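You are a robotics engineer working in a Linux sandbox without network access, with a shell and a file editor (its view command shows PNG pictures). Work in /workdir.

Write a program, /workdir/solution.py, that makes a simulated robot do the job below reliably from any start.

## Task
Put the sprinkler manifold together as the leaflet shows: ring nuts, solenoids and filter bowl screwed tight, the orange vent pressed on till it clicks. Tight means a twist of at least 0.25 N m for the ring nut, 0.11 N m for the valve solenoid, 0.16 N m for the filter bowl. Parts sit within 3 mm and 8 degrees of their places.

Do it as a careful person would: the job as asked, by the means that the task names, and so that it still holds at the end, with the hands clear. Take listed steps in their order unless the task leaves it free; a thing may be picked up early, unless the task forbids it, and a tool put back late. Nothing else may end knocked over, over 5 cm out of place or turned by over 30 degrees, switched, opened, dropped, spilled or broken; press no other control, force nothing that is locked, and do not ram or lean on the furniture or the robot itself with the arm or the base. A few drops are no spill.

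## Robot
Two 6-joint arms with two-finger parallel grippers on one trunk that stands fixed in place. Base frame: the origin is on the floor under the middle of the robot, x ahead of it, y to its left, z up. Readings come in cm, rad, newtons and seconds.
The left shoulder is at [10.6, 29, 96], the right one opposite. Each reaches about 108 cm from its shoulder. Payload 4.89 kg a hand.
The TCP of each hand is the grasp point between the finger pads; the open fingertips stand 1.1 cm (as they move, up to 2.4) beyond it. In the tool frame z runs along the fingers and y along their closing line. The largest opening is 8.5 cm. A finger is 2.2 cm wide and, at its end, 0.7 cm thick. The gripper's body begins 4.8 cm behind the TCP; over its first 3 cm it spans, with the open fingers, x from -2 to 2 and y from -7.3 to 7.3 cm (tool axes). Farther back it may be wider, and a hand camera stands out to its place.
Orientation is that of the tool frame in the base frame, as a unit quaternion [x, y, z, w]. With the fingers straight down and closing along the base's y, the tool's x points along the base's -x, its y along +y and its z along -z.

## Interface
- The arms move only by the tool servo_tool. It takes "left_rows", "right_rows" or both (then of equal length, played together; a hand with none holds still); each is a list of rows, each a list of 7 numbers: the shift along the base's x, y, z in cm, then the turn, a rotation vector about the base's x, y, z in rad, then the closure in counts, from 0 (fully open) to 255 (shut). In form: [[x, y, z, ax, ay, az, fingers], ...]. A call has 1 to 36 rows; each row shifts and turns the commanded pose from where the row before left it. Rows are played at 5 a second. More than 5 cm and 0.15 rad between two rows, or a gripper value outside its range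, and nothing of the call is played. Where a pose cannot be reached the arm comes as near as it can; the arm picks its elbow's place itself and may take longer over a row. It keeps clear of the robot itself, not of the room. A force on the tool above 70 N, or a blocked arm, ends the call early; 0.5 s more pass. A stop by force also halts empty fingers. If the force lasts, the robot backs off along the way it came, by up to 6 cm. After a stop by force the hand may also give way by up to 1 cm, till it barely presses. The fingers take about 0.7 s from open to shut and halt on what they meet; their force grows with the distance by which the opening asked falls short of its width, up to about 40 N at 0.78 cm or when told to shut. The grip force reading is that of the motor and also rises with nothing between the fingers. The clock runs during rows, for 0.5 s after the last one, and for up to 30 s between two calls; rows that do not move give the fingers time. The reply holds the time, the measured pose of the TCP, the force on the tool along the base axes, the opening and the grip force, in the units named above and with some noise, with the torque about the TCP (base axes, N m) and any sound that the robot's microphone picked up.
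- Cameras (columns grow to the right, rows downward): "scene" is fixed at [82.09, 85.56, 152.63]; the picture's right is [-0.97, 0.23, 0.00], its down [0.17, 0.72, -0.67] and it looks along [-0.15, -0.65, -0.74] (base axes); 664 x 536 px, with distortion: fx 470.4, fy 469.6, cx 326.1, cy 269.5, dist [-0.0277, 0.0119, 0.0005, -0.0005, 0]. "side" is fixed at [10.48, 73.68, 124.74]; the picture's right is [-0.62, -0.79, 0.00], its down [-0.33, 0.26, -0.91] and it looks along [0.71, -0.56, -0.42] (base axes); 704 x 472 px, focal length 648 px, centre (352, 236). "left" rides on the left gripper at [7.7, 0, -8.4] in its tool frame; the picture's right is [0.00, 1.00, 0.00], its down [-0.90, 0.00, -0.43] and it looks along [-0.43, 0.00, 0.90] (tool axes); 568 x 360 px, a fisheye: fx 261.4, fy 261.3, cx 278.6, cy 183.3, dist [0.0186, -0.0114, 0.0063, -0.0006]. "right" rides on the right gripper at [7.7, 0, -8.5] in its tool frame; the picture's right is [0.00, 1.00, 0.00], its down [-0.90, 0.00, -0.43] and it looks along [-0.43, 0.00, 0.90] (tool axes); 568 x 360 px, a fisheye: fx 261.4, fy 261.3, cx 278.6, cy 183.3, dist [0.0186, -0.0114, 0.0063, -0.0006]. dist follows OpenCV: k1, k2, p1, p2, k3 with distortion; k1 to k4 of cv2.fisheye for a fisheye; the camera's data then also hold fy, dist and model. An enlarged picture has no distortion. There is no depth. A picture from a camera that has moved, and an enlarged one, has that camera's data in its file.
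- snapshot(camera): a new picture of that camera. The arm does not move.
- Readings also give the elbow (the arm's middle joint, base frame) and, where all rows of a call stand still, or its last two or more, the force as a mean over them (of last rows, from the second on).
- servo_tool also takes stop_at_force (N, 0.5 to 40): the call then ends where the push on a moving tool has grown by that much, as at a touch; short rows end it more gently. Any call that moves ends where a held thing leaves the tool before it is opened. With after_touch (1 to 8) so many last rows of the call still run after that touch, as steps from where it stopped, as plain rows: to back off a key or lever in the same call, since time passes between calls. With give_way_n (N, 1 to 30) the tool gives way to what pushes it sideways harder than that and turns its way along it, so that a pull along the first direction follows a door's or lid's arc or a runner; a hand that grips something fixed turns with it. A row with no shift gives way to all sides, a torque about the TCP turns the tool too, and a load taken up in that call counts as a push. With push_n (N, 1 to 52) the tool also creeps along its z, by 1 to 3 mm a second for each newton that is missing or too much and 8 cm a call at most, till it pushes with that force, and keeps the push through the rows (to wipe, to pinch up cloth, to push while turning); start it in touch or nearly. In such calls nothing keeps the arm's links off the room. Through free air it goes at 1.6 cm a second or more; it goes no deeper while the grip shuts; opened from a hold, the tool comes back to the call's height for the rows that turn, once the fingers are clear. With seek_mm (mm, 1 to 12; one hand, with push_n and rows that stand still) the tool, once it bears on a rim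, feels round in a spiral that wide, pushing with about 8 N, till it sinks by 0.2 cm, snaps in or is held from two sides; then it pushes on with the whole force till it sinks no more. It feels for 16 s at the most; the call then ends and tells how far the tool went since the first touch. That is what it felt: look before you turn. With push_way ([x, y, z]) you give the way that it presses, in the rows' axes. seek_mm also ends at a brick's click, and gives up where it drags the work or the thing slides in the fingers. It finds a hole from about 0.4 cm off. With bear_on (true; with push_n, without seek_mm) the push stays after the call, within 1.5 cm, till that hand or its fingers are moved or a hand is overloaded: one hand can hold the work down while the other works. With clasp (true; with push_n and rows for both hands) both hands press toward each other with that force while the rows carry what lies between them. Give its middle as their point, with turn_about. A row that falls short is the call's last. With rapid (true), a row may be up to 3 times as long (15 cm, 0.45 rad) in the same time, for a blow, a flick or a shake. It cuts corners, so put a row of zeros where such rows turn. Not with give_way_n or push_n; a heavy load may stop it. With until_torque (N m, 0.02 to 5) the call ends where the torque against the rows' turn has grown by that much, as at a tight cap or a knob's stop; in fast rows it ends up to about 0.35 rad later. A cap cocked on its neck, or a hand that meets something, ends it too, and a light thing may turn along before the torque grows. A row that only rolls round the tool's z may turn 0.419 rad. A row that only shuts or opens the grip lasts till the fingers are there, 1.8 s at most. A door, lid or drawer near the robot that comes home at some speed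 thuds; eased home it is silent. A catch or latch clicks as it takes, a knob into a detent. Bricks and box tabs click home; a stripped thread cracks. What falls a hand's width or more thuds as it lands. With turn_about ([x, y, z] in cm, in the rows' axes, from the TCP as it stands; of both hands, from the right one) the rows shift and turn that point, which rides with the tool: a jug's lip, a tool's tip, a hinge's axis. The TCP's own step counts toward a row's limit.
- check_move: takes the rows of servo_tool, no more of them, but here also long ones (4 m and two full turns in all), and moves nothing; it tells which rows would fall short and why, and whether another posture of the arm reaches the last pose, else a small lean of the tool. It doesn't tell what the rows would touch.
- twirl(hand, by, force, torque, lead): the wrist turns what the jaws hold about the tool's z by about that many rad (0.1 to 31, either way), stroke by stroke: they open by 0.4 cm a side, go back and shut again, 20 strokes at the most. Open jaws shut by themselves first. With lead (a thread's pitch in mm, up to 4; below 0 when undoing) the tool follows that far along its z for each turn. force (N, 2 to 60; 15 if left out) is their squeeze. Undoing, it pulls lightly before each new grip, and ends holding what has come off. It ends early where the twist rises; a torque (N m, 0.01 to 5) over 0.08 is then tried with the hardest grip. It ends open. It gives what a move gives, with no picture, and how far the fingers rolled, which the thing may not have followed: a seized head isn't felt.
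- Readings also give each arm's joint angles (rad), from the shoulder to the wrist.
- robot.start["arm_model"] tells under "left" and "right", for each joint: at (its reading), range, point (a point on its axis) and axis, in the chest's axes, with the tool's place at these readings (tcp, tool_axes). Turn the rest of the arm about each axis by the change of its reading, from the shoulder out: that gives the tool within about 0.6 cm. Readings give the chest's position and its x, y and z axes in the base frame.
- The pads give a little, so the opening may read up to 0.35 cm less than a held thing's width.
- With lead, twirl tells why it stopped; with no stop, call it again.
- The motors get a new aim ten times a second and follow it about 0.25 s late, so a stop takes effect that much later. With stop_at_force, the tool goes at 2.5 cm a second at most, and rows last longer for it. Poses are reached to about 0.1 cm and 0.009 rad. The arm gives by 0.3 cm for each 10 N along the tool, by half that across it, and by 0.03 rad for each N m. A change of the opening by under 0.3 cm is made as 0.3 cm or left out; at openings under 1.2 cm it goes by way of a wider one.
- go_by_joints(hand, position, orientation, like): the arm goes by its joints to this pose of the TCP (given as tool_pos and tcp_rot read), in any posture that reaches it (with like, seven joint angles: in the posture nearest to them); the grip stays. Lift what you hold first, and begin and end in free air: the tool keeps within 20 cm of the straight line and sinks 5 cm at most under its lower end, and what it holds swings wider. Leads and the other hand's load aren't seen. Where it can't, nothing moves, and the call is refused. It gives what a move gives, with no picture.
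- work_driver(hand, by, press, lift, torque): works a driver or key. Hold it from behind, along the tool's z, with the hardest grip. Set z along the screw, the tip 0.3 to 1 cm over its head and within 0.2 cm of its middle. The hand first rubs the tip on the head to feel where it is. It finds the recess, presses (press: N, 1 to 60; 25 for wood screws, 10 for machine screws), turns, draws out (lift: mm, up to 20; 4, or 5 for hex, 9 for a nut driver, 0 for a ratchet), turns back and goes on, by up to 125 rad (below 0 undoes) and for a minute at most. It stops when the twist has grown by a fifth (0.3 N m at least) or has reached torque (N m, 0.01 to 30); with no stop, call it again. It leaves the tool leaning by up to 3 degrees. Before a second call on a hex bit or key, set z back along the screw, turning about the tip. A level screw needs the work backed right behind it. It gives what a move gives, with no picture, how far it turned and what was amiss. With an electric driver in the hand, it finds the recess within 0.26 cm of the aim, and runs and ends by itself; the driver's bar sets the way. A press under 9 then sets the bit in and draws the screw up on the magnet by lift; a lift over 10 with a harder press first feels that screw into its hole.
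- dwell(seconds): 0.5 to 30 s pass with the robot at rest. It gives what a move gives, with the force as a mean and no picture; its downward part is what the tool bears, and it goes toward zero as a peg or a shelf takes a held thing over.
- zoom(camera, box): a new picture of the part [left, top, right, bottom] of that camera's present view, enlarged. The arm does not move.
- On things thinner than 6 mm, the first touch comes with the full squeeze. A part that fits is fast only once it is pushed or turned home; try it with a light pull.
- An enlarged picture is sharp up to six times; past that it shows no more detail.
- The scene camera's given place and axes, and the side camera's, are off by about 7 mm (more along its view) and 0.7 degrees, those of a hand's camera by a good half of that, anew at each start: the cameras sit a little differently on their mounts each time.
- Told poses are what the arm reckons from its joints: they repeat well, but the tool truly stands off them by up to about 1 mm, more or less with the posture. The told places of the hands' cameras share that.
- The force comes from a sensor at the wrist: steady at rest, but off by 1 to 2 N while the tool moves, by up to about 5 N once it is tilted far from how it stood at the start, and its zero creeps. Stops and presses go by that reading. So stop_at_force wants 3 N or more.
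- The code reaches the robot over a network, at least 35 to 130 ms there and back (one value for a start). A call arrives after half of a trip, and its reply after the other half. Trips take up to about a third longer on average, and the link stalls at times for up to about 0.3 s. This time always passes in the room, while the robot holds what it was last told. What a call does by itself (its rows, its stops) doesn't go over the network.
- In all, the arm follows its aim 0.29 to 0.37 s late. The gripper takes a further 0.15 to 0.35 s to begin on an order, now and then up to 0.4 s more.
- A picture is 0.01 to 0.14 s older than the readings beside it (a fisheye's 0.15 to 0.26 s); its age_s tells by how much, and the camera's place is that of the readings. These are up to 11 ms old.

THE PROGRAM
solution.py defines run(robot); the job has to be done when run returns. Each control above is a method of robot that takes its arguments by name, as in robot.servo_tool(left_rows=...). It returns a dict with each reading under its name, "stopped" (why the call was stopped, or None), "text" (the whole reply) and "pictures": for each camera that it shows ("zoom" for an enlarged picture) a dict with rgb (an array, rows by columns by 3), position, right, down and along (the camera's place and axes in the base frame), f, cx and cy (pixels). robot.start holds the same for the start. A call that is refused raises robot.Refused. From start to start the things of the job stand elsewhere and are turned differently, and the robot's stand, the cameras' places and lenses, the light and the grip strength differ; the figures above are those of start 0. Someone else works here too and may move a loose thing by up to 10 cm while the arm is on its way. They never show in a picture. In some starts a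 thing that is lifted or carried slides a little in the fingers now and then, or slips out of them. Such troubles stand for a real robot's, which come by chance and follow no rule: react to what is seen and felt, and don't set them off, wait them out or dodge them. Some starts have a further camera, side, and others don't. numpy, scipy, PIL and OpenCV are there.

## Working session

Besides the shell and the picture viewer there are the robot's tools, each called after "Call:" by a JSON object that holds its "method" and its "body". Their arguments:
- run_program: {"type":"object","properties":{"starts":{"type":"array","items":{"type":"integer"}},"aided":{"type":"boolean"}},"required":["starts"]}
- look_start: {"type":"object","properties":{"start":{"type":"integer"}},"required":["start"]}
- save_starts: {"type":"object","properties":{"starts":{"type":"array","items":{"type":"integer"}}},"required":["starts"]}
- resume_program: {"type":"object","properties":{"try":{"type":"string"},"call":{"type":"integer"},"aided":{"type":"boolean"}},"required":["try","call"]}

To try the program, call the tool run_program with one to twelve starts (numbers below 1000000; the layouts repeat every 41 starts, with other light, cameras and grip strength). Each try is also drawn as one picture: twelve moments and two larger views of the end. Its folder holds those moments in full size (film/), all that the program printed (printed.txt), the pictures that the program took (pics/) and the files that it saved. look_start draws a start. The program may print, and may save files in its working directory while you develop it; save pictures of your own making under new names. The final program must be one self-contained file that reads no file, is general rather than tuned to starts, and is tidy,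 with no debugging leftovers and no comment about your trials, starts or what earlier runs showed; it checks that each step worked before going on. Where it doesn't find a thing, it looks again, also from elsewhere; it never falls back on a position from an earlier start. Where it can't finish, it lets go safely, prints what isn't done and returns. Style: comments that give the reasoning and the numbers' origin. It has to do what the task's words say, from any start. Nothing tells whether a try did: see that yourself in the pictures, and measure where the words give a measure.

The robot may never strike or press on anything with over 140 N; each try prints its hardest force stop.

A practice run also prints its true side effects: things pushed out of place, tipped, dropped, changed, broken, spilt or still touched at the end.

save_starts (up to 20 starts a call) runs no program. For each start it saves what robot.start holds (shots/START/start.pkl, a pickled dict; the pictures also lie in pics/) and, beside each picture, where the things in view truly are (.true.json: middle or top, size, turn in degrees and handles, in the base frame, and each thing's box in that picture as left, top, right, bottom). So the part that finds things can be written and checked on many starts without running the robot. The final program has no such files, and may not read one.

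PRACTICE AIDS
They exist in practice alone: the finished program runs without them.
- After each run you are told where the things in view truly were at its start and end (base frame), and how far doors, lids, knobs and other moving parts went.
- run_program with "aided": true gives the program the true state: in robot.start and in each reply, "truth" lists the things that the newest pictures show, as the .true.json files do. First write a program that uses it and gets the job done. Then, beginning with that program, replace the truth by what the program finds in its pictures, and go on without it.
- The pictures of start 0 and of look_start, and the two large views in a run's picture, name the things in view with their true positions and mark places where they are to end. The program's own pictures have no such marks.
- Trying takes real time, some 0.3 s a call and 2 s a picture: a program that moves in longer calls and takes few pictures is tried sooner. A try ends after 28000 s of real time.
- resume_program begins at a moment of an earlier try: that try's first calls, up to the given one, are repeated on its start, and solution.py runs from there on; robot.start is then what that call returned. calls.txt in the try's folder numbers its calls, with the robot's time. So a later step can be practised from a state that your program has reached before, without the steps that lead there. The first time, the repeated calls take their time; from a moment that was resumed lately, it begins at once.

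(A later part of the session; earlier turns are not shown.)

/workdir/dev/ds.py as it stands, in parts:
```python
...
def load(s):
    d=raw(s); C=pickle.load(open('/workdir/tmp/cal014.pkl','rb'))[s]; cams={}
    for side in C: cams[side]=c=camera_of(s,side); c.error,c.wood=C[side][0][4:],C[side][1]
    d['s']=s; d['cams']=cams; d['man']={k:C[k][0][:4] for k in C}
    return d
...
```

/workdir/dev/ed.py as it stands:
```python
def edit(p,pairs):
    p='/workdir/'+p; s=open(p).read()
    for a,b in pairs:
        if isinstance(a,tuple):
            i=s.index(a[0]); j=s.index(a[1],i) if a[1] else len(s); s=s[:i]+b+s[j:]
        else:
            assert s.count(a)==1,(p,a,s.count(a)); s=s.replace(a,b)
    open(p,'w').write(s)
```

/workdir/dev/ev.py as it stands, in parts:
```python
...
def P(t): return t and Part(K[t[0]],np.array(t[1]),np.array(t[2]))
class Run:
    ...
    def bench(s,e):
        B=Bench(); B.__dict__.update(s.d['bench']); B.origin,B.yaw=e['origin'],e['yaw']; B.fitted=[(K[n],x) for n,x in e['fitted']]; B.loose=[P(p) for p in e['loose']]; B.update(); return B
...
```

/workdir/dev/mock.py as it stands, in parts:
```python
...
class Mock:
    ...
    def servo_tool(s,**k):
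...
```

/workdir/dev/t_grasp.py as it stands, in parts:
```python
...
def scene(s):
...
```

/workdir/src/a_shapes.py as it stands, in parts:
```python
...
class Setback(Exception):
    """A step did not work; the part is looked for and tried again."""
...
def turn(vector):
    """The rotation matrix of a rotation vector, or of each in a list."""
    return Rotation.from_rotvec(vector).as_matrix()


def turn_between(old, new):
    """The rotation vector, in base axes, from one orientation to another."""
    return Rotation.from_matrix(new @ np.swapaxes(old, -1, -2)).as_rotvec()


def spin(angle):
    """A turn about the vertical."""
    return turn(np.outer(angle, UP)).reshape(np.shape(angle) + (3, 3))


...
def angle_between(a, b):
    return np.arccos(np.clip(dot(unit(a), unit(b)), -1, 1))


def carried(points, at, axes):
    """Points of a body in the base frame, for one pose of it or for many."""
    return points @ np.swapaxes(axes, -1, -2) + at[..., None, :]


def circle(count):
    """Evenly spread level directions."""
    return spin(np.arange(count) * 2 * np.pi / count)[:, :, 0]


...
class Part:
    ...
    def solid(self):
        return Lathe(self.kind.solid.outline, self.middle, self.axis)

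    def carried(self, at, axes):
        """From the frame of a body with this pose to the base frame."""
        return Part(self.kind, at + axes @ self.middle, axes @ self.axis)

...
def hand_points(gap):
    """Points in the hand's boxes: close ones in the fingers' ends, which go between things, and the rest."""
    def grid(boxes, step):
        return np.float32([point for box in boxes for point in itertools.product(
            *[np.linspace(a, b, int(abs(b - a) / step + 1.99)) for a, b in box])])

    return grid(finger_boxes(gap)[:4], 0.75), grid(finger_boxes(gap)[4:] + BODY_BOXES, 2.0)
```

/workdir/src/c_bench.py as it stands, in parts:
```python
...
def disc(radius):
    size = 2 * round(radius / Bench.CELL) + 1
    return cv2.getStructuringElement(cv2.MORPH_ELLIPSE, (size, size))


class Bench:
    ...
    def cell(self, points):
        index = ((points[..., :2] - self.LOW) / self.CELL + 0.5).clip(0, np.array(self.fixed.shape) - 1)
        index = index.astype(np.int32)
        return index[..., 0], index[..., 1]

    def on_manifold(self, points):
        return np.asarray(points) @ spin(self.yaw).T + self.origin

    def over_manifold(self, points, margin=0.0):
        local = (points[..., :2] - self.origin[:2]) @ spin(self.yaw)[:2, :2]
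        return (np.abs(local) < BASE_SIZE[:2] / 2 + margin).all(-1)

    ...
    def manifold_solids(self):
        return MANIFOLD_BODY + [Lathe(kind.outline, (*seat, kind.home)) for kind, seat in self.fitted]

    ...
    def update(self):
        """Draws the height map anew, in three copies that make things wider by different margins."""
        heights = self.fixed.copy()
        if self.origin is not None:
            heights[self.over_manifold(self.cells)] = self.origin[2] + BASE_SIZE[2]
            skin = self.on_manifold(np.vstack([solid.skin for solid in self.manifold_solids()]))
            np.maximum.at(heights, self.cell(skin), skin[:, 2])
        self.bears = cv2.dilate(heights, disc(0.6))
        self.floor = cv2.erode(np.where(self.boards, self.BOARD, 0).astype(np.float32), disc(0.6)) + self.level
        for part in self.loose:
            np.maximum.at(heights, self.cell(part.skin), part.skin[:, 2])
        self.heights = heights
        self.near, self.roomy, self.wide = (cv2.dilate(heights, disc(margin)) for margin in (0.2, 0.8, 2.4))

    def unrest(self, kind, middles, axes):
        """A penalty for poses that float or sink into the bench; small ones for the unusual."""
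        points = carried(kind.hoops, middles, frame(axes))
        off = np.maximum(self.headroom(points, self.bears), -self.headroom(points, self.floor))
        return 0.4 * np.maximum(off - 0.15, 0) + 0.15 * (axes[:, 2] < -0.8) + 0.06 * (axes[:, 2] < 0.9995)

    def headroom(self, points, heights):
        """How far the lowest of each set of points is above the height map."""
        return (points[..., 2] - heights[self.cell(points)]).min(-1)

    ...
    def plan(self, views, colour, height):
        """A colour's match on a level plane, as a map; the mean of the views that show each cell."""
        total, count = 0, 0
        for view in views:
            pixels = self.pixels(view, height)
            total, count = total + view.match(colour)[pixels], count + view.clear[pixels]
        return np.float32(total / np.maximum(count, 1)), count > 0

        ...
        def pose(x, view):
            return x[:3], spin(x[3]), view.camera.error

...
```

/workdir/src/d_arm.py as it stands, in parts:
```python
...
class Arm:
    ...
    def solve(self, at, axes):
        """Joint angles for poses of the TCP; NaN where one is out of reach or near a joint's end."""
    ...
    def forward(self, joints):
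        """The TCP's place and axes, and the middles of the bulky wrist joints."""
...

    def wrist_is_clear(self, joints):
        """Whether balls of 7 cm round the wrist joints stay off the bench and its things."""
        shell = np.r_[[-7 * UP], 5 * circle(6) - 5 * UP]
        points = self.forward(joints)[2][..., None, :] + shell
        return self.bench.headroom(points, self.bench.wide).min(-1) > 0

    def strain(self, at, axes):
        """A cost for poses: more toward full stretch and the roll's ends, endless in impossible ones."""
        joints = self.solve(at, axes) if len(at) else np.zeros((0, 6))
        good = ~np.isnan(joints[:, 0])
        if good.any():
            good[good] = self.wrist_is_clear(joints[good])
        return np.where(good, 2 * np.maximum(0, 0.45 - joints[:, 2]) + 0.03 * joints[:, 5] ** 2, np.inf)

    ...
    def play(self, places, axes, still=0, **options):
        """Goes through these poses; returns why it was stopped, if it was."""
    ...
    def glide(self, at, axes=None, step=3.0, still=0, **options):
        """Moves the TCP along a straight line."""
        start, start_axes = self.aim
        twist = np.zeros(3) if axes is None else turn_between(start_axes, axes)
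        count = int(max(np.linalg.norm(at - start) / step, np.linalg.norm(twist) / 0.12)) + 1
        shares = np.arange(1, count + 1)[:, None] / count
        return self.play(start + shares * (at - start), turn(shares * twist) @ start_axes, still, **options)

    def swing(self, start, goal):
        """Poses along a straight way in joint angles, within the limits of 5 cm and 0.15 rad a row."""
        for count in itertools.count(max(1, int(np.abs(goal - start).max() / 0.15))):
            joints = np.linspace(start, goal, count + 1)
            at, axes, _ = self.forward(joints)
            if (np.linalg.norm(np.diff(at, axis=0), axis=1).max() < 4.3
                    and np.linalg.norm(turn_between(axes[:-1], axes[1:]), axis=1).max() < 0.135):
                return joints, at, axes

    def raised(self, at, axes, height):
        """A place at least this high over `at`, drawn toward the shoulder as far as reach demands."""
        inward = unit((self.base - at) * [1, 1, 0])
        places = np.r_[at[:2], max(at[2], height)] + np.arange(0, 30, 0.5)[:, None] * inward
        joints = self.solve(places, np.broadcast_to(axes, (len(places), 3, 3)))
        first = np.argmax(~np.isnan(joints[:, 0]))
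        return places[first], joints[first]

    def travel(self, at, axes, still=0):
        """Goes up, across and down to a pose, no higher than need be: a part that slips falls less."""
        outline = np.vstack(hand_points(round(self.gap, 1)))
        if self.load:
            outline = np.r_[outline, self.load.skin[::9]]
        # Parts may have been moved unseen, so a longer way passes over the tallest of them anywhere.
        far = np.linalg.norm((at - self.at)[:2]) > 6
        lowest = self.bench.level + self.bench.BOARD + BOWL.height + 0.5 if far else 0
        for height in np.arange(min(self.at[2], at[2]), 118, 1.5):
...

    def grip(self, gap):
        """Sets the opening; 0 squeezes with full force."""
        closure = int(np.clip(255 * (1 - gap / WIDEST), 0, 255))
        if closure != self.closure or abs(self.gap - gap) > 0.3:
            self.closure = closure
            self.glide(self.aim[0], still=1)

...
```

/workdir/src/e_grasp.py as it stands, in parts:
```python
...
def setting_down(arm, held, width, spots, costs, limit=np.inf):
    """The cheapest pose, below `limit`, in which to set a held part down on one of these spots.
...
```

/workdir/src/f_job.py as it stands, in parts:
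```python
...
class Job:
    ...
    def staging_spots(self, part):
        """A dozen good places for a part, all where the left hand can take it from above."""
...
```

Call:
{"method": "resume_program", "body": {"try": "017_start52", "call": 564, "aided": true}}

```text
start 52: the program crashed; ended at 1206 s after 1 calls; force stops 0; side effects: valves solenoid0 is still touched; picture: runs/018_start52/film.png
truly, at the start (base frame, cm): sprinkler manifold middle [82.4, 19.1, 77.5], turned 162.0 degrees; valve diaphragm middle [72.0, 34.6, 75.8], turned 66.0 degrees; bonnet spring middle [83.9, 46.5, 76.3], turned -127.0 degrees; valve bonnet middle [92.5, 60.3, 75.4], turned -53.0 degrees; valve diaphragm middle [97.2, 44.9, 75.0], turned 55.0 degrees; bonnet spring middle [93.6, 37.9, 76.3], turned 96.0 degrees; valve bonnet middle [94.8, 52.6, 76.6], turned -20.0 degrees; filter screen middle [82.9, 61.3, 75.1], turned 4.0 degrees; ring nut middle [73.1, -1.4, 75.8], turned -138.0 degrees; valve solenoid middle [87.9, -7.2, 76.5], turned 34.0 degrees; ring nut middle [71.5, -16.9, 75.9], turned 145.0 degrees; valve solenoid middle [84.8, -13.2, 76.5], turned 177.0 degrees; filter bowl middle [92.3, -16.9, 78.5], turned -92.0 degrees; air vent middle [98.2, -8.5, 75.6], turned 118.0 degrees; parts board middle [83.0, 46.5, 75.0], turned -90.0 degrees
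truly, at the end (base frame, cm): sprinkler manifold middle [82.2, 19.1, 77.5], turned 162.0 degrees; valve diaphragm middle [82.9, 21.4, 80.1], turned 152.0 degrees; bonnet spring middle [82.8, 21.4, 80.6], turned -170.0 degrees; valve bonnet middle [83.0, 21.4, 80.9], turned -130.0 degrees; valve diaphragm middle [74.4, 24.2, 80.1], turned 55.0 degrees; bonnet spring middle [74.4, 24.1, 80.6], turned 173.0 degrees; valve bonnet middle [74.4, 24.2, 80.9], turned -35.0 degrees; filter screen middle [82.9, 61.3, 75.1], turned 4.0 degrees; ring nut middle [74.4, 24.2, 80.1], turned -130.0 degrees; valve solenoid middle [87.9, -7.2, 83.7], turned 28.0 degrees; ring nut middle [82.9, 21.4, 80.1], turned 167.0 degrees; valve solenoid middle [80.9, 15.1, 81.4], turned 52.0 degrees; filter bowl middle [92.3, -16.9, 78.5], turned -92.0 degrees; air vent middle [98.2, -8.5, 75.6], turned 118.0 degrees; parts board middle [84.3, -11.0, 75.0], turned -92.0 degrees; leaflet middle [114.5, 8.5, 87.3], turned -97.0 degrees
truly, parts that move: spares carton back bottom flap turns from 90 (shut) to 0 (open) degrees: 0 at the start, 0 to 0 on the way, 0 at the end
start 1205.8 [87.9, -7.12, 84.98] 4.81 None [] [([87.9, -7.2, 83.6], 90)]
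Traceback (most recent call last):
  File "solution.py", line 7, in run
    show(robot.snapshot(camera='scene'),'pic')
    ~~~~^^^^^^^^^^^^^^^^^^^^^^^^^^^^^^^^^^^^^^
  File "solution.py", line 4, in show
    print(tag,r['time'],r['right_tool_pos'],r['right_finger_gap'],str(r.get('stopped'))[:60],[l for l in r['text'].split('\n') if 'heard' in l],T)
              ~^^^^^^^^
KeyError: 'time'
```

```bash
cd /workdir; cat > solution.py <<'EOF'
import numpy as np
def show(r,tag):
    T=[(t['centre'],t.get('tilt')) for t in r.get('truth',[]) if 'solenoid' in t['name'] and t['centre'][1]<10]
    print(tag,r.get('time',''),r.get('right_tool_pos',''),r.get('right_finger_gap',''),str(r.get('stopped'))[:60],[l for l in r['text'].split('\n') if 'heard' in l],T)
def run(robot):
    r=robot.servo_tool(right_rows=[[-2.9,-0.5,0,0,0,0,255]]*5); show(r,'move')
    for i in range(14): show(robot.snapshot(camera='scene'),'pic')
EOF
```

```text
(no output)
```

Call:
{"method": "resume_program", "body": {"try": "017_start52", "call": 564, "aided": true}}

```text
start 52: the program ran to its end; ended at 1209 s after 15 calls; force stops 0; side effects: none; picture: runs/019_start52/film.png
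truly, at the start (base frame, cm): sprinkler manifold middle [82.4, 19.1, 77.5], turned 162.0 degrees; valve diaphragm middle [72.0, 34.6, 75.8], turned 66.0 degrees; bonnet spring middle [83.9, 46.5, 76.3], turned -127.0 degrees; valve bonnet middle [92.5, 60.3, 75.4], turned -53.0 degrees; valve diaphragm middle [97.2, 44.9, 75.0], turned 55.0 degrees; bonnet spring middle [93.6, 37.9, 76.3], turned 96.0 degrees; valve bonnet middle [94.8, 52.6, 76.6], turned -20.0 degrees; filter screen middle [82.9, 61.3, 75.1], turned 4.0 degrees; ring nut middle [73.1, -1.4, 75.8], turned -138.0 degrees; valve solenoid middle [87.9, -7.2, 76.5], turned 34.0 degrees; ring nut middle [71.5, -16.9, 75.9], turned 145.0 degrees; valve solenoid middle [84.8, -13.2, 76.5], turned 177.0 degrees; filter bowl middle [92.3, -16.9, 78.5], turned -92.0 degrees; air vent middle [98.2, -8.5, 75.6], turned 118.0 degrees; parts board middle [83.0, 46.5, 75.0], turned -90.0 degrees
truly, at the end (base frame, cm): sprinkler manifold middle [82.2, 19.1, 77.5], turned 162.0 degrees; valve bonnet middle [83.0, 21.4, 80.9], turned -130.0 degrees; valve bonnet middle [74.4, 24.2, 80.9], turned -35.0 degrees; filter screen middle [82.9, 61.3, 75.1], turned 4.0 degrees; ring nut middle [74.4, 24.2, 80.1], turned -130.0 degrees; valve solenoid middle [83.9, -2.0, 76.5], turned 137.0 degrees; ring nut middle [82.9, 21.4, 80.1], turned 167.0 degrees; valve solenoid middle [80.9, 15.1, 81.4], turned 52.0 degrees; filter bowl middle [92.3, -16.9, 78.5], turned -92.0 degrees; air vent middle [98.2, -8.5, 75.6], turned 118.0 degrees; parts board middle [84.3, -11.0, 75.0], turned -92.0 degrees; leaflet middle [114.5, 8.5, 87.3], turned -97.0 degrees
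move 1207.5 [73.28, -9.65, 85.0] 2.6 stopped in row 5 (right hand): the held thing left the tool; [] [([83.8, -2.0, 76.5], 90)]
pic    None [] [([83.9, -2.0, 76.5], 90)]
pic    None [] [([83.9, -2.0, 76.5], 90)]
pic    None [] [([83.9, -2.0, 76.5], 90)]
pic    None [] [([83.9, -2.0, 76.5], 90)]
pic    None [] [([83.9, -2.0, 76.5], 90)]
pic    None [] [([83.9, -2.0, 76.5], 90)]
pic    None [] [([83.9, -2.0, 76.5], 90)]
pic    None [] [([83.9, -2.0, 76.5], 90)]
pic    None [] [([83.9, -2.0, 76.5], 90)]
pic    None [] [([83.9, -2.0, 76.5], 90)]
pic    None [] [([83.9, -2.0, 76.5], 90)]
pic    None [] [([83.9, -2.0, 76.5], 90)]
pic    None [] [([83.9, -2.0, 76.5], 90)]
pic    None [] [([83.9, -2.0, 76.5], 90)]
```

```bash
cd /workdir; cat > solution.py <<'EOF'
import numpy as np
def show(r,tag):
    T=[(t['centre'],t.get('tilt'),t['yaw']) for t in r.get('truth',[]) if 'solenoid' in t['name'] and t['centre'][1]<10]
    print(tag,r.get('time',''),r.get('right_tool_pos',''),r.get('right_finger_gap',''),r.get('right_grasp_force'),str(r.get('stopped'))[:60],[l for l in r['text'].split('\n') if 'heard' in l],T)
def run(robot):
    print(robot.start['right_tcp_rot'])
    for i in range(30):
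        r=robot.servo_tool(right_rows=[[-.6,-0.1,0,0,0,0,255]]); show(r,'move')
        if r['right_finger_gap']<4: break
    show(robot.dwell(seconds=1),'end')
EOF
```

```text
(no output)
```

Call:
{"method": "resume_program", "body": {"try": "017_start52", "call": 564, "aided": true}}

```text
start 52: the program ran to its end; ended at 1218 s after 13 calls; force stops 0; side effects: none; picture: runs/020_start52/film.png
truly, at the start (base frame, cm): sprinkler manifold middle [82.4, 19.1, 77.5], turned 162.0 degrees; valve diaphragm middle [72.0, 34.6, 75.8], turned 66.0 degrees; bonnet spring middle [83.9, 46.5, 76.3], turned -127.0 degrees; valve bonnet middle [92.5, 60.3, 75.4], turned -53.0 degrees; valve diaphragm middle [97.2, 44.9, 75.0], turned 55.0 degrees; bonnet spring middle [93.6, 37.9, 76.3], turned 96.0 degrees; valve bonnet middle [94.8, 52.6, 76.6], turned -20.0 degrees; filter screen middle [82.9, 61.3, 75.1], turned 4.0 degrees; ring nut middle [73.1, -1.4, 75.8], turned -138.0 degrees; valve solenoid middle [87.9, -7.2, 76.5], turned 34.0 degrees; ring nut middle [71.5, -16.9, 75.9], turned 145.0 degrees; valve solenoid middle [84.8, -13.2, 76.5], turned 177.0 degrees; filter bowl middle [92.3, -16.9, 78.5], turned -92.0 degrees; air vent middle [98.2, -8.5, 75.6], turned 118.0 degrees; parts board middle [83.0, 46.5, 75.0], turned -90.0 degrees
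truly, at the end (base frame, cm): sprinkler manifold middle [82.2, 19.1, 77.5], turned 162.0 degrees; valve bonnet middle [83.0, 21.4, 80.9], turned -130.0 degrees; valve bonnet middle [74.4, 24.2, 80.9], turned -35.0 degrees; filter screen middle [82.9, 61.3, 75.1], turned 4.0 degrees; ring nut middle [74.4, 24.2, 80.1], turned -130.0 degrees; valve solenoid middle [87.9, -3.7, 76.6], turned 123.0 degrees; ring nut middle [82.9, 21.4, 80.1], turned 167.0 degrees; valve solenoid middle [80.9, 15.1, 81.4], turned 52.0 degrees; filter bowl middle [92.3, -16.9, 78.5], turned -92.0 degrees; air vent middle [98.2, -8.5, 75.6], turned 118.0 degrees; parts board middle [84.3, -11.0, 75.0], turned -92.0 degrees; leaflet middle [114.5, 8.5, 87.3], turned -97.0 degrees
[0.41, 0.912, 0.0, -0.001]
move 1206.7 [87.27, -7.26, 84.96] 4.81 38.5 None [] [([87.3, -7.3, 83.6], 90, 42.0)]
move 1207.7 [86.65, -7.34, 85.01] 4.81 38.2 None [] [([86.7, -7.4, 83.7], 90, 56.0)]
move 1208.6 [86.04, -7.45, 85.05] 4.81 38.7 None [] [([86.1, -7.5, 83.7], 90, 151.0)]
move 1209.5 [85.44, -7.47, 84.97] 4.81 38.5 None [] [([85.5, -7.5, 83.6], 90, 44.0)]
move 1210.5 [84.82, -7.64, 85.02] 4.81 39.0 None [] [([84.9, -7.7, 83.7], 90, 40.0)]
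move 1211.4 [84.28, -7.71, 85.0] 4.81 38.1 None [] [([84.4, -7.8, 83.6], 90, 100.0)]
move 1212.4 [83.64, -7.82, 85.01] 4.81 38.7 None [] [([83.7, -7.9, 83.7], 90, 43.0)]
move 1213.3 [83.07, -7.96, 84.96] 4.81 39.1 None [] [([83.1, -8.0, 83.6], 90, 115.0)]
move 1214.2 [82.48, -7.98, 85.03] 4.81 39.4 None [] [([82.5, -8.0, 83.7], 90, 47.0)]
move 1215.2 [81.85, -8.14, 84.99] 4.81 39.0 None [] [([81.9, -8.2, 83.7], 90, 67.0)]
move 1216.1 [81.27, -8.24, 85.06] 4.44 1.8 None [] [([82.9, -6.8, 78.5], 46, 45.0)]
move 1216.6 [81.19, -8.25, 84.93] 2.32 1.7 stopped in row 1 (right hand): the held thing left the tool; [] [([87.9, -3.7, 76.6], 93, 123.0)]
end 1218.2 [81.18, -8.26, 84.95] 0.0 31.0 None [] [([87.9, -3.7, 76.6], 93, 123.0)]
```

```bash
cd /workdir; sed -i 's/0,0,0,0,255\]\]/0,0,0,0,118]]/; s/if r\[.right_finger_gap.\]<4: break/if r["right_finger_gap"]<4.65: break/' solution.py; cat solution.py | tail -5
```

```text
    print(robot.start['right_tcp_rot'])
    for i in range(30):
        r=robot.servo_tool(right_rows=[[-.6,-0.1,0,0,0,0,118]]); show(r,'move')
        if r["right_finger_gap"]<4.65: break
    show(robot.dwell(seconds=1),'end')
```

Call:
{"method": "resume_program", "body": {"try": "017_start52", "call": 564, "aided": true}}

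```text
start 52: the program ran to its end; ended at 1219 s after 12 calls; force stops 0; side effects: none; picture: runs/021_start52/film.png
truly, at the start (base frame, cm): sprinkler manifold middle [82.4, 19.1, 77.5], turned 162.0 degrees; valve diaphragm middle [72.0, 34.6, 75.8], turned 66.0 degrees; bonnet spring middle [83.9, 46.5, 76.3], turned -127.0 degrees; valve bonnet middle [92.5, 60.3, 75.4], turned -53.0 degrees; valve diaphragm middle [97.2, 44.9, 75.0], turned 55.0 degrees; bonnet spring middle [93.6, 37.9, 76.3], turned 96.0 degrees; valve bonnet middle [94.8, 52.6, 76.6], turned -20.0 degrees; filter screen middle [82.9, 61.3, 75.1], turned 4.0 degrees; ring nut middle [73.1, -1.4, 75.8], turned -138.0 degrees; valve solenoid middle [87.9, -7.2, 76.5], turned 34.0 degrees; ring nut middle [71.5, -16.9, 75.9], turned 145.0 degrees; valve solenoid middle [84.8, -13.2, 76.5], turned 177.0 degrees; filter bowl middle [92.3, -16.9, 78.5], turned -92.0 degrees; air vent middle [98.2, -8.5, 75.6], turned 118.0 degrees; parts board middle [83.0, 46.5, 75.0], turned -90.0 degrees
truly, at the end (base frame, cm): sprinkler manifold middle [82.2, 19.1, 77.5], turned 162.0 degrees; valve bonnet middle [83.0, 21.4, 80.9], turned -130.0 degrees; valve bonnet middle [74.4, 24.2, 80.9], turned -35.0 degrees; filter screen middle [82.9, 61.3, 75.1], turned 4.0 degrees; ring nut middle [74.4, 24.2, 80.1], turned -130.0 degrees; valve solenoid middle [87.0, -3.0, 76.8], turned 56.0 degrees; ring nut middle [82.9, 21.4, 80.1], turned 167.0 degrees; valve solenoid middle [80.9, 15.1, 81.4], turned 52.0 degrees; filter bowl middle [92.3, -16.9, 78.5], turned -92.0 degrees; air vent middle [98.2, -8.5, 75.6], turned 118.0 degrees; parts board middle [84.3, -11.0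, 75.0], turned -92.0 degrees; leaflet middle [114.5, 8.5, 87.3], turned -97.0 degrees
[0.41, 0.912, 0.0, -0.001]
move 1207.4 [87.27, -7.25, 85.0] 4.81 20.3 None [] [([87.3, -7.3, 83.7], 90, 25.0)]
move 1208.3 [86.66, -7.29, 85.01] 4.81 20.0 None [] [([86.7, -7.3, 83.7], 90, 32.0)]
move 1209.3 [86.05, -7.46, 85.03] 4.81 20.5 None [] [([86.1, -7.5, 83.7], 90, 57.0)]
move 1210.2 [85.42, -7.51, 85.01] 4.81 20.3 None [] [([85.5, -7.6, 83.7], 90, 32.0)]
move 1211.2 [84.89, -7.65, 84.97] 4.81 20.8 None [] [([85.0, -7.7, 83.6], 90, 29.0)]
move 1212.1 [84.24, -7.71, 85.08] 4.81 19.9 None [] [([84.3, -7.8, 83.7], 90, 44.0)]
move 1213.0 [83.6, -7.83, 85.0] 4.81 20.5 None [] [([83.7, -7.9, 83.7], 90, 31.0)]
move 1214.0 [83.12, -7.94, 84.99] 4.81 20.9 None [] [([83.2, -8.0, 83.7], 90, 51.0)]
move 1214.9 [82.43, -8.04, 84.96] 4.81 21.2 None [] [([82.5, -8.1, 83.6], 90, 28.0)]
move 1215.9 [81.84, -8.13, 85.0] 4.81 20.8 None [] [([81.9, -8.2, 83.7], 90, 36.0)]
move 1217.2 [81.29, -8.21, 85.07] 4.53 0.0 stopped in row 1 (right hand): the held thing left the tool; [] [([87.0, -3.0, 76.8], 74, 56.0)]
end 1218.8 [81.29, -8.22, 85.06] 4.53 0.0 None [] [([87.0, -3.0, 76.8], 74, 56.0)]
```

```bash
cd /workdir; cat dev/resume.py; cd dev; cat > t_x.py <<'EOF'
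from ev import *
from mock import Mock
R=Run(17,52); e=R.at(173)[0]; B=R.bench(e)
st=pickle.load(open('../shots/0/start.pkl','rb')); print([k for k in st if 'chest' in k or 'base' in k], e['at'], e['call'])
import json
print(json.load(open('../runs/017_start52/pics/000_right.json')))
st['right_tool_pos']=[87.9,-7.12,84.98]; st['right_tcp_rot']=[0.41,0.912,0,-.001]
M=Mock(st,globals()); J=Job(M); J.bench=B
for a in J.arms: a.bench=B; a.camera=R.cams[a.side]
a=J.right; a.load=P(e['r']); a.width=4.8; a.closure=255
_,at,axes=setting_down(a,a.load,a.width,*J.staging_spots(a.load.carried(e['at'],e['axes']))); print(at,axes)
a.aim=a.at,a.axes; M.r['right_joint angles']=np.insert(a.solve(a.at,a.axes),2,0); a.reply=dict(M.r); a.reply['right_finger_gap']=4.81
old=M.servo_tool
def f(**k): print(np.round(k['right_rows'],3).tolist()); r=old(**k); r['right_finger_gap']=4.81; return r
M.servo_tool=f; a.travel(at+1.3*UP,axes,3)
EOF
OMP_NUM_THREADS=1 python3 t_x.py
```

```text
ARM={'left': {'at': [-0.33737, 0.18134, 0.0, 1.54776, 1.72962, 1.5701, -0.33755], 'range': [[-2.96706, 2.96706], [-1.65806, 1.95477], [0.0, 0.0], [0.03491, 2.86234], [-1.15192, 4.76475], [-2.96706, 2.96706], [-3.05433, 3.05433]], 'point': [[6.0, 42.0, 0.0], [10.57, 28.98, 0.0], [10.57, 28.98, 0.0], [13.47, 43.88, 41.8], [50.0, 56.69, 35.62], [54.2, 44.71, 35.62], [63.64, 48.01, 25.63]], 'axis': [[0.0, 0.0, -1.0], [-0.331, 0.9436, 0.0], [0.0, 0.0, 0.0], [-0.331, 0.9436, 0.0], [0.331, -0.9436, 0.0], [0.9436, 0.331, 0.0004], [-0.0007, 0.0005, 1.0]], 'slides': [False, False, False, False, False, False, False], 'tcp': [63.65, 48.0, 11.42], 'tool_axes': [[-1.0, 0.0003, -0.0007], [0.0003, 1.0, -0.0005], [0.0007, -0.0005, -1.0]]}, 'right': {'at': [0.3742, 0.22148, 0.0, 1.45718, 1.67918, 1.57237, 0.36879], 'range': [[-2.96706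, 2.96706], [-1.65806, 1.95477], [0.0, 0.0], [0.03491, 2.86234], [-1.15192, 4.76475], [-2.96706, 2.96706], [-3.05433, 3.05433]], 'point': [[6.0, -42.0, 0.0], [0.96, -29.16, 0.0], [0.96, -29.16, 0.0], [14.44, -37.93, 41.46], [50.71, -23.69, 37.24], [46.07, -11.87, 37.24], [55.39, -8.23, 27.24]], 'axis': [[0.0, 0.0, 1.0], [-0.3655, 0.9308, 0.0], [0.0, 0.0, 0.0], [-0.3655, 0.9308, 0.0], [0.3655, -0.9308, 0.0], [-0.9308, -0.3655, -0.0004], [0.0009, -0.0014, -1.0]], 'slides': [False, False, False, False, False, False, False], 'tcp': [55.4, -8.25, 13.04], 'tool_axes': [[-1.0, -0.0055, -0.0009], [-0.0055, 1.0, -0.0014], [0.0009, -0.0014, -1.0]]}}
def resumed(robot):
    r=robot.dwell(seconds=0.5); robot.start.update(r); robot.start['arm_model']=ARM
['chest position', 'chest axes'] [88.04 -7.17 79.73] 562
{'position': [48.3, -4.31, 117.68], 'right': [0.0001, 1.0, 0.0027], 'down': [0.903, -0.0012, 0.4297], 'along': [0.4297, 0.0023, -0.903], 'f': 261.4, 'cx': 278.6, 'cy': 183.3, 'fy': 261.3, 'dist': [0.0186, -0.0114, 0.0063, -0.0006], 'model': 'fisheye', 'age_s': 0.202}
[77.99 -8.99 77.72] [[-0.5   0.87  0.  ]
 [ 0.87  0.5   0.  ]
 [ 0.    0.   -1.  ]]
[[-1.85, -0.254, 0.149, -0.0, -0.0, -0.051, 255.0], [-2.299, -0.381, 0.058, -0.0, -0.0, -0.051, 255.0], [-2.734, -0.508, -0.035, -0.0, -0.0, -0.051, 255.0], [-3.15, -0.633, -0.13, -0.0, -0.0, -0.051, 255.0]]
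[[0.0, -0.0, -0.545, -0.0, -0.0, 0.0, 255.0], [0.0, -0.0, -0.545, -0.0, -0.0, 0.0, 255.0], [0.0, -0.0, -0.545, -0.0, -0.0, 0.0, 255.0], [0.0, -0.0, -0.545, -0.0, -0.0, 0.0, 255.0], [0.0, -0.0, -0.545, -0.0, -0.0, 0.0, 255.0], [0.0, -0.0, -0.545, -0.0, -0.0, -0.0, 255.0], [0.0, -0.0, -0.545, -0.0, -0.0, 0.0, 255.0], [0.0, -0.0, -0.545, -0.0, -0.0, 0.0, 255.0], [0.0, -0.0, -0.545, -0.0, -0.0, 0.0, 255.0], [0.0, -0.0, -0.545, -0.0, -0.0, -0.0, 255.0], [0.0, -0.0, -0.545, -0.0, -0.0, 0.0, 255.0], [0.0, 0.0, 0.0, 0.0, 0.0, 0.0, 255.0], [0.0, 0.0, 0.0, 0.0, 0.0, 0.0, 255.0], [0.0, 0.0, 0.0, 0.0, 0.0, 0.0, 255.0]]
```

```bash
cd /workdir; cat > solution.py <<'EOF'
def show(r,tag):
    T=[(t['centre'],t.get('tilt')) for t in r.get('truth',[]) if 'solenoid' in t['name'] and t['centre'][1]<10]
    print(tag,r.get('time',''),r.get('right_tool_pos',''),r.get('right_finger_gap',''),str(r.get('stopped'))[:60],[l for l in r['text'].split('\n') if 'heard' in l],T)
def run(robot):
    show(robot.servo_tool(right_rows=[[-1.85, -0.254, 0.149, -0.0, -0.0, -0.051, 255], [-2.299, -0.381, 0.058, -0.0, -0.0, -0.051, 255], [-2.734, -0.508, -0.035, -0.0, -0.0, -0.051, 255], [-3.15, -0.633, -0.13, -0.0, -0.0, -0.051, 255]]),'move')
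    for i in range(8): show(robot.snapshot(camera='scene'),'pic')
    show(robot.dwell(seconds=1),'end')
EOF
```

```text
(no output)
```

Call:
{"method": "resume_program", "body": {"try": "017_start52", "call": 564, "aided": true}}

```text
start 52: the program ran to its end; ended at 1210 s after 10 calls; force stops 0; side effects: none; picture: runs/022_start52/film.png
truly, at the start (base frame, cm): sprinkler manifold middle [82.4, 19.1, 77.5], turned 162.0 degrees; valve diaphragm middle [72.0, 34.6, 75.8], turned 66.0 degrees; bonnet spring middle [83.9, 46.5, 76.3], turned -127.0 degrees; valve bonnet middle [92.5, 60.3, 75.4], turned -53.0 degrees; valve diaphragm middle [97.2, 44.9, 75.0], turned 55.0 degrees; bonnet spring middle [93.6, 37.9, 76.3], turned 96.0 degrees; valve bonnet middle [94.8, 52.6, 76.6], turned -20.0 degrees; filter screen middle [82.9, 61.3, 75.1], turned 4.0 degrees; ring nut middle [73.1, -1.4, 75.8], turned -138.0 degrees; valve solenoid middle [87.9, -7.2, 76.5], turned 34.0 degrees; ring nut middle [71.5, -16.9, 75.9], turned 145.0 degrees; valve solenoid middle [84.8, -13.2, 76.5], turned 177.0 degrees; filter bowl middle [92.3, -16.9, 78.5], turned -92.0 degrees; air vent middle [98.2, -8.5, 75.6], turned 118.0 degrees; parts board middle [83.0, 46.5, 75.0], turned -90.0 degrees
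truly, at the end (base frame, cm): sprinkler manifold middle [82.2, 19.1, 77.5], turned 162.0 degrees; valve bonnet middle [83.0, 21.4, 80.9], turned -130.0 degrees; valve bonnet middle [74.4, 24.2, 80.9], turned -35.0 degrees; filter screen middle [82.9, 61.3, 75.1], turned 4.0 degrees; ring nut middle [74.4, 24.2, 80.1], turned -130.0 degrees; valve solenoid middle [76.8, 11.1, 75.3], turned 62.0 degrees; ring nut middle [82.9, 21.4, 80.1], turned 167.0 degrees; valve solenoid middle [80.9, 15.1, 81.4], turned 52.0 degrees; filter bowl middle [92.3, -16.9, 78.5], turned -92.0 degrees; air vent middle [98.2, -8.5, 75.6], turned 118.0 degrees; parts board middle [84.3, -11.0, 75.0], turned -92.0 degrees; leaflet middle [114.5, 8.5, 87.3], turned -97.0 degrees
move 1207.6 [77.86, -8.93, 85.08] 3.68 stopped in row 4 (right hand): the held thing left the tool; [] [([79.8, -2.7, 76.7], 88)]
pic    None [] [([78.9, -2.0, 76.9], 90)]
pic    None [] [([77.9, -1.1, 76.7], 90)]
pic    None [] [([77.4, -0.3, 76.5], 90)]
pic    None [] [([77.5, 0.5, 76.5], 91)]
pic    None [] [([77.6, 1.6, 75.3], 91)]
pic    None [] [([77.6, 3.0, 75.4], 90)]
pic    None [] [([77.1, 4.7, 75.4], 92)]
pic    None [] [([77.2, 6.2, 75.3], 91)]
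end 1209.7 [77.86, -8.92, 85.07] 0.0 None [] []
```

```bash
cd /workdir; cat > /tmp/e4.py <<'EOF'
import sys; sys.path.insert(0,'/workdir/dev')
from ed import edit
edit('src/d_arm.py',[
(("    def wrist_is_clear","    def strain"),'''    def wrist_room(self, joints):
        """How far balls of 7 cm round the wrist joints are above the bench and its things."""
        shell = np.r_[[-7 * UP], 5 * circle(6) - 5 * UP]
        points = self.forward(joints)[2][..., None, :] + shell
        return self.bench.headroom(points, self.bench.wide).min(-1)

'''),
("good[good] = self.wrist_is_clear(joints[good])","good[good] = self.wrist_room(joints[good]) > 0"),
(("    def swing(","    def raised"),'''    def swing(self, start, goal, step):
        """Poses along a straight way in joint angles, at most `step` and 0.135 rad apart (0.15 is the limit)."""
        for count in itertools.count(max(1, int(np.abs(goal - start).max() / 0.15))):
            joints = np.linspace(start, goal, count + 1)
            at, axes, _ = self.forward(joints)
            if (np.linalg.norm(np.diff(at, axis=0), axis=1).max() < step
                    and np.linalg.norm(turn_between(axes[:-1], axes[1:]), axis=1).max() < min(0.135, step / 15)):
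                return joints, at, axes

'''),
(("    def travel(","    def grip("),'''    def route(self, at, axes, step):
        """Poses from over the hand's to over this one, as low as is safe, and the room to spare at each."""
        outline, lowest = np.vstack(hand_points(round(self.gap, 1))), 0
        if self.load:
            outline = np.r_[outline, self.load.skin[::9]]
        elif np.linalg.norm((at - self.at)[:2]) > 6:
            # Parts may have been moved unseen, so the empty hand passes over the tallest of them anywhere.
            lowest = self.bench.level + self.bench.BOARD + BOWL.height + 0.5
        for height in np.arange(min(self.at[2], at[2]), 118, 1.5):
            (leave, start), (arrive, goal) = self.raised(*self.aim, height), self.raised(at, axes, height)
            if np.isnan(start[0]):
                start = self.joints
            if np.isnan(goal[0]):
                continue
            joints, places, turns = self.swing(start, goal, step)
            # The model is a few mm off the readings; both ends are bent onto the poses that are meant.
            shares = np.linspace(0, 1, len(places))[:, None]
            places = places + (1 - shares) * (leave - places[0]) + shares * (arrive - places[-1])
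            turns = turn((1 - shares) * turn_between(turns[0], self.aim[1])) @ turns
            swept = carried(outline, places, turns)
            room = np.minimum(self.bench.headroom(swept, self.bench.wide) - 1.5, self.wrist_room(joints))
            if room.min() > 0 and swept[..., 2].min() > lowest:
                return places, turns, room
        raise Setback("no free way for the arm")

    def travel(self, at, axes, still=0):
        """Goes up, across and down to a pose.

        A part is carried slowly and hugs what lies below: if it falls, it neither flies nor rolls far.
        """
        step = 1.3 if self.load else 4.3
        places, turns, room = self.route(at, axes, step)
        if self.load:
            needs, count = places[:, 2] - room, np.arange(len(places))
            needs[[0, -1]] = np.maximum(needs[[0, -1]], [self.aim[0][2], at[2]])
            low = np.c_[places[:, :2], (needs - step * np.abs(count - count[:, None])).max(1)]
            if not np.isnan(self.solve(low, turns)).any():
                places = low
        if np.linalg.norm(places[0] - self.aim[0]) > 0.3:
            self.expect_free(self.glide(places[0], step=min(step, 3)))
        there = np.linalg.norm(places[-1] - at) < 0.01
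        self.expect_free(self.play(places[1:], turns[1:], still * there))
        if not there:
            stopped = self.glide(at, axes, 0.6, still, stop_at_force=10)
            if stopped:
                self.glide(places[-1], step=1.3)
            self.expect_free(stopped)

    def expect_free(self, stopped):
        if self.load and (self.gap < self.width - 0.45 or "left the tool" in str(stopped)):
            self.load = None
            raise Setback("the part slipped out of the fingers")
        if stopped:
            raise Setback(f"the {self.side} arm was stopped: {stopped}")

'''),
])
edit('src/c_bench.py',[
(("        heights = self.fixed.copy()","        for part in self.loose:"),'''        manifold = np.zeros_like(self.fixed)
        if self.origin is not None:
            manifold[self.over_manifold(self.cells)] = self.origin[2] + BASE_SIZE[2]
            skin = self.on_manifold(np.vstack([solid.skin for solid in self.manifold_solids()]))
            np.maximum.at(manifold, self.cell(skin), skin[:, 2])
        heights = np.maximum(self.fixed, manifold)
        # A part rests no higher than on `bears` and no lower than on `floor`.
        self.bears = cv2.dilate(heights, disc(0.6))
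        self.floor = cv2.erode(np.maximum(np.float32(self.level + self.BOARD * self.boards), manifold), disc(0.6))
'''),
("A penalty for poses that float or sink into the bench;","A penalty for poses that float or sink into something;"),
])
EOF
python3 /tmp/e4.py; cd dev; cat > t_flip.py <<'EOF'
from t_grasp import *
def rest(k,xy,tiltdeg,yaw,B):
    t=np.radians(tiltdeg); p=Part(k,np.r_[xy,0.],spin(yaw)@[np.sin(t),0,np.cos(t)]); p.middle[2]+=B.fixed[B.cell(p.middle)]-p.skin[:,2].min(); return p
def one(a):
    k,t=LEAFLET_ORDER[a[0]],a[1]; J=scene(0); B=J.bench; B.loose=[]; o=[]
    for xy,yaw in(((80,32),1.),((95,30),3.),((66,0),5.),((90,-25),2.)):
        p=rest(k,xy,t,yaw,B); B.loose=[p]; B.update(); t0=time.time(); g=J.plan(p,J.arms); dt=time.time()-t0
        if g is None: o.append('NONE'); continue
        B.loose=[]; B.update(); h=g.held; tag=f"{g.arm.side[0]}t{np.degrees(angle_between(g.axes[:,2],-UP)):.0f} w{g.width}"
        if not g.for_seat:
            c,at,ax=setting_down(g.arm,h,g.width,*J.staging_spots(p)); q=h.carried(at,ax); tag+=f" >t{np.degrees(angle_between(ax[:,2],-UP)):.0f} left {np.degrees(angle_between(q.axis,UP)):.0f} drop {q.skin[:,2].min()-B.fixed[B.cell(q.middle)]:.1f}"
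        o.append(tag+f' [{dt:.0f}s]')
    return f'{k.name} {t}: '+' | '.join(o)
if __name__=='__main__':
    for r in Pool(2).imap(one,[(0,132),(1,90),(2,180),(2,118),(3,180),(3,90),(4,180),(5,90),(6,180),(7,180),(7,86)]): print(r,flush=True)
EOF
OMP_NUM_THREADS=1 timeout 570 python3 t_flip.py
```

```text
diaphragm 132: NONE | lt27 w3.7 >t60 left 45 drop -0.0 [1s] | rt57 w3.7 >t30 left 45 drop 0.0 [2s] | rt27 w3.7 >t60 left 45 drop 0.0 [1s]
spring 90: NONE | lt0 w1.6 >t0 left 90 drop -0.0 [1s] | lt0 w1.6 >t0 left 90 drop -0.0 [2s] | rt0 w1.6 >t0 left 90 drop -0.0 [1s]
bonnet 180: lt45 w4.7 >t45 left 90 drop -0.0 [0s] | lt60 w4.7 >t45 left 75 drop 0.0 [2s] | lt75 w4.7 >t60 left 45 drop -0.0 [3s] | rt30 w4.7 >t60 left 90 drop 0.0 [1s]
bonnet 118: lt45 w4.7 >t45 left 30 drop -0.0 [1s] | lt28 w4.7 >t60 left 30 drop -0.0 [1s] | rt58 w4.7 >t30 left 30 drop -0.0 [2s] | rt43 w4.7 >t75 left 0 drop 0.0 [1s]
ring nut 180: NONE | lt0 w5.8 >t60 left 120 drop -0.0 [0s] | lt0 w5.8 >t45 left 135 drop -0.0 [1s] | rt0 w5.8 >t60 left 120 drop 0.0 [0s]
ring nut 90: lt47 w5.8 >t15 left 30 drop -0.0 [1s] | lt33 w5.8 >t60 left 0 drop -0.0 [1s] | lt47 w5.8 >t45 left 0 drop -0.0 [3s] | rt33 w5.8 >t60 left 0 drop -0.0 [1s]
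solenoid 180: lt60 w2.6 >t30 left 90 drop 0.0 [1s] | lt60 w2.6 >t30 left 90 drop 0.0 [4s] | rt75 w2.6 >t15 left 90 drop -0.0 [5s] | rt60 w2.6 >t30 left 90 drop 0.0 [1s]
filter screen 90: NONE | lt30 w2.2 >t60 left 0 drop 0.0 [1s] | rt15 w2.2 >t75 left 0 drop 0.0 [2s] | rt15 w2.2 >t75 left 0 drop 0.0 [1s]
filter bowl 180: lt60 w3.75 >t30 left 90 drop 0.0 [1s] | lt45 w3.75 >t45 left 90 drop 0.0 [1s] | rt75 w3.75 >t15 left 90 drop 0.0 [1s] | rt60 w3.75 >t30 left 90 drop -0.0 [1s]
air vent 180: NONE | lt60 w2.9 >t30 left 90 drop -0.0 [1s] | rt75 w2.9 >t15 left 90 drop -0.0 [1s] | rt0 w2.9 >t60 left 120 drop 0.0 [0s]
air vent 86: NONE | lt26 w2.9 >t60 left 0 drop 0.0 [0s] | rt56 w2.9 >t30 left 0 drop 0.0 [1s] | rt41 w2.9 >t45 left 0 drop 0.0 [0s]
```

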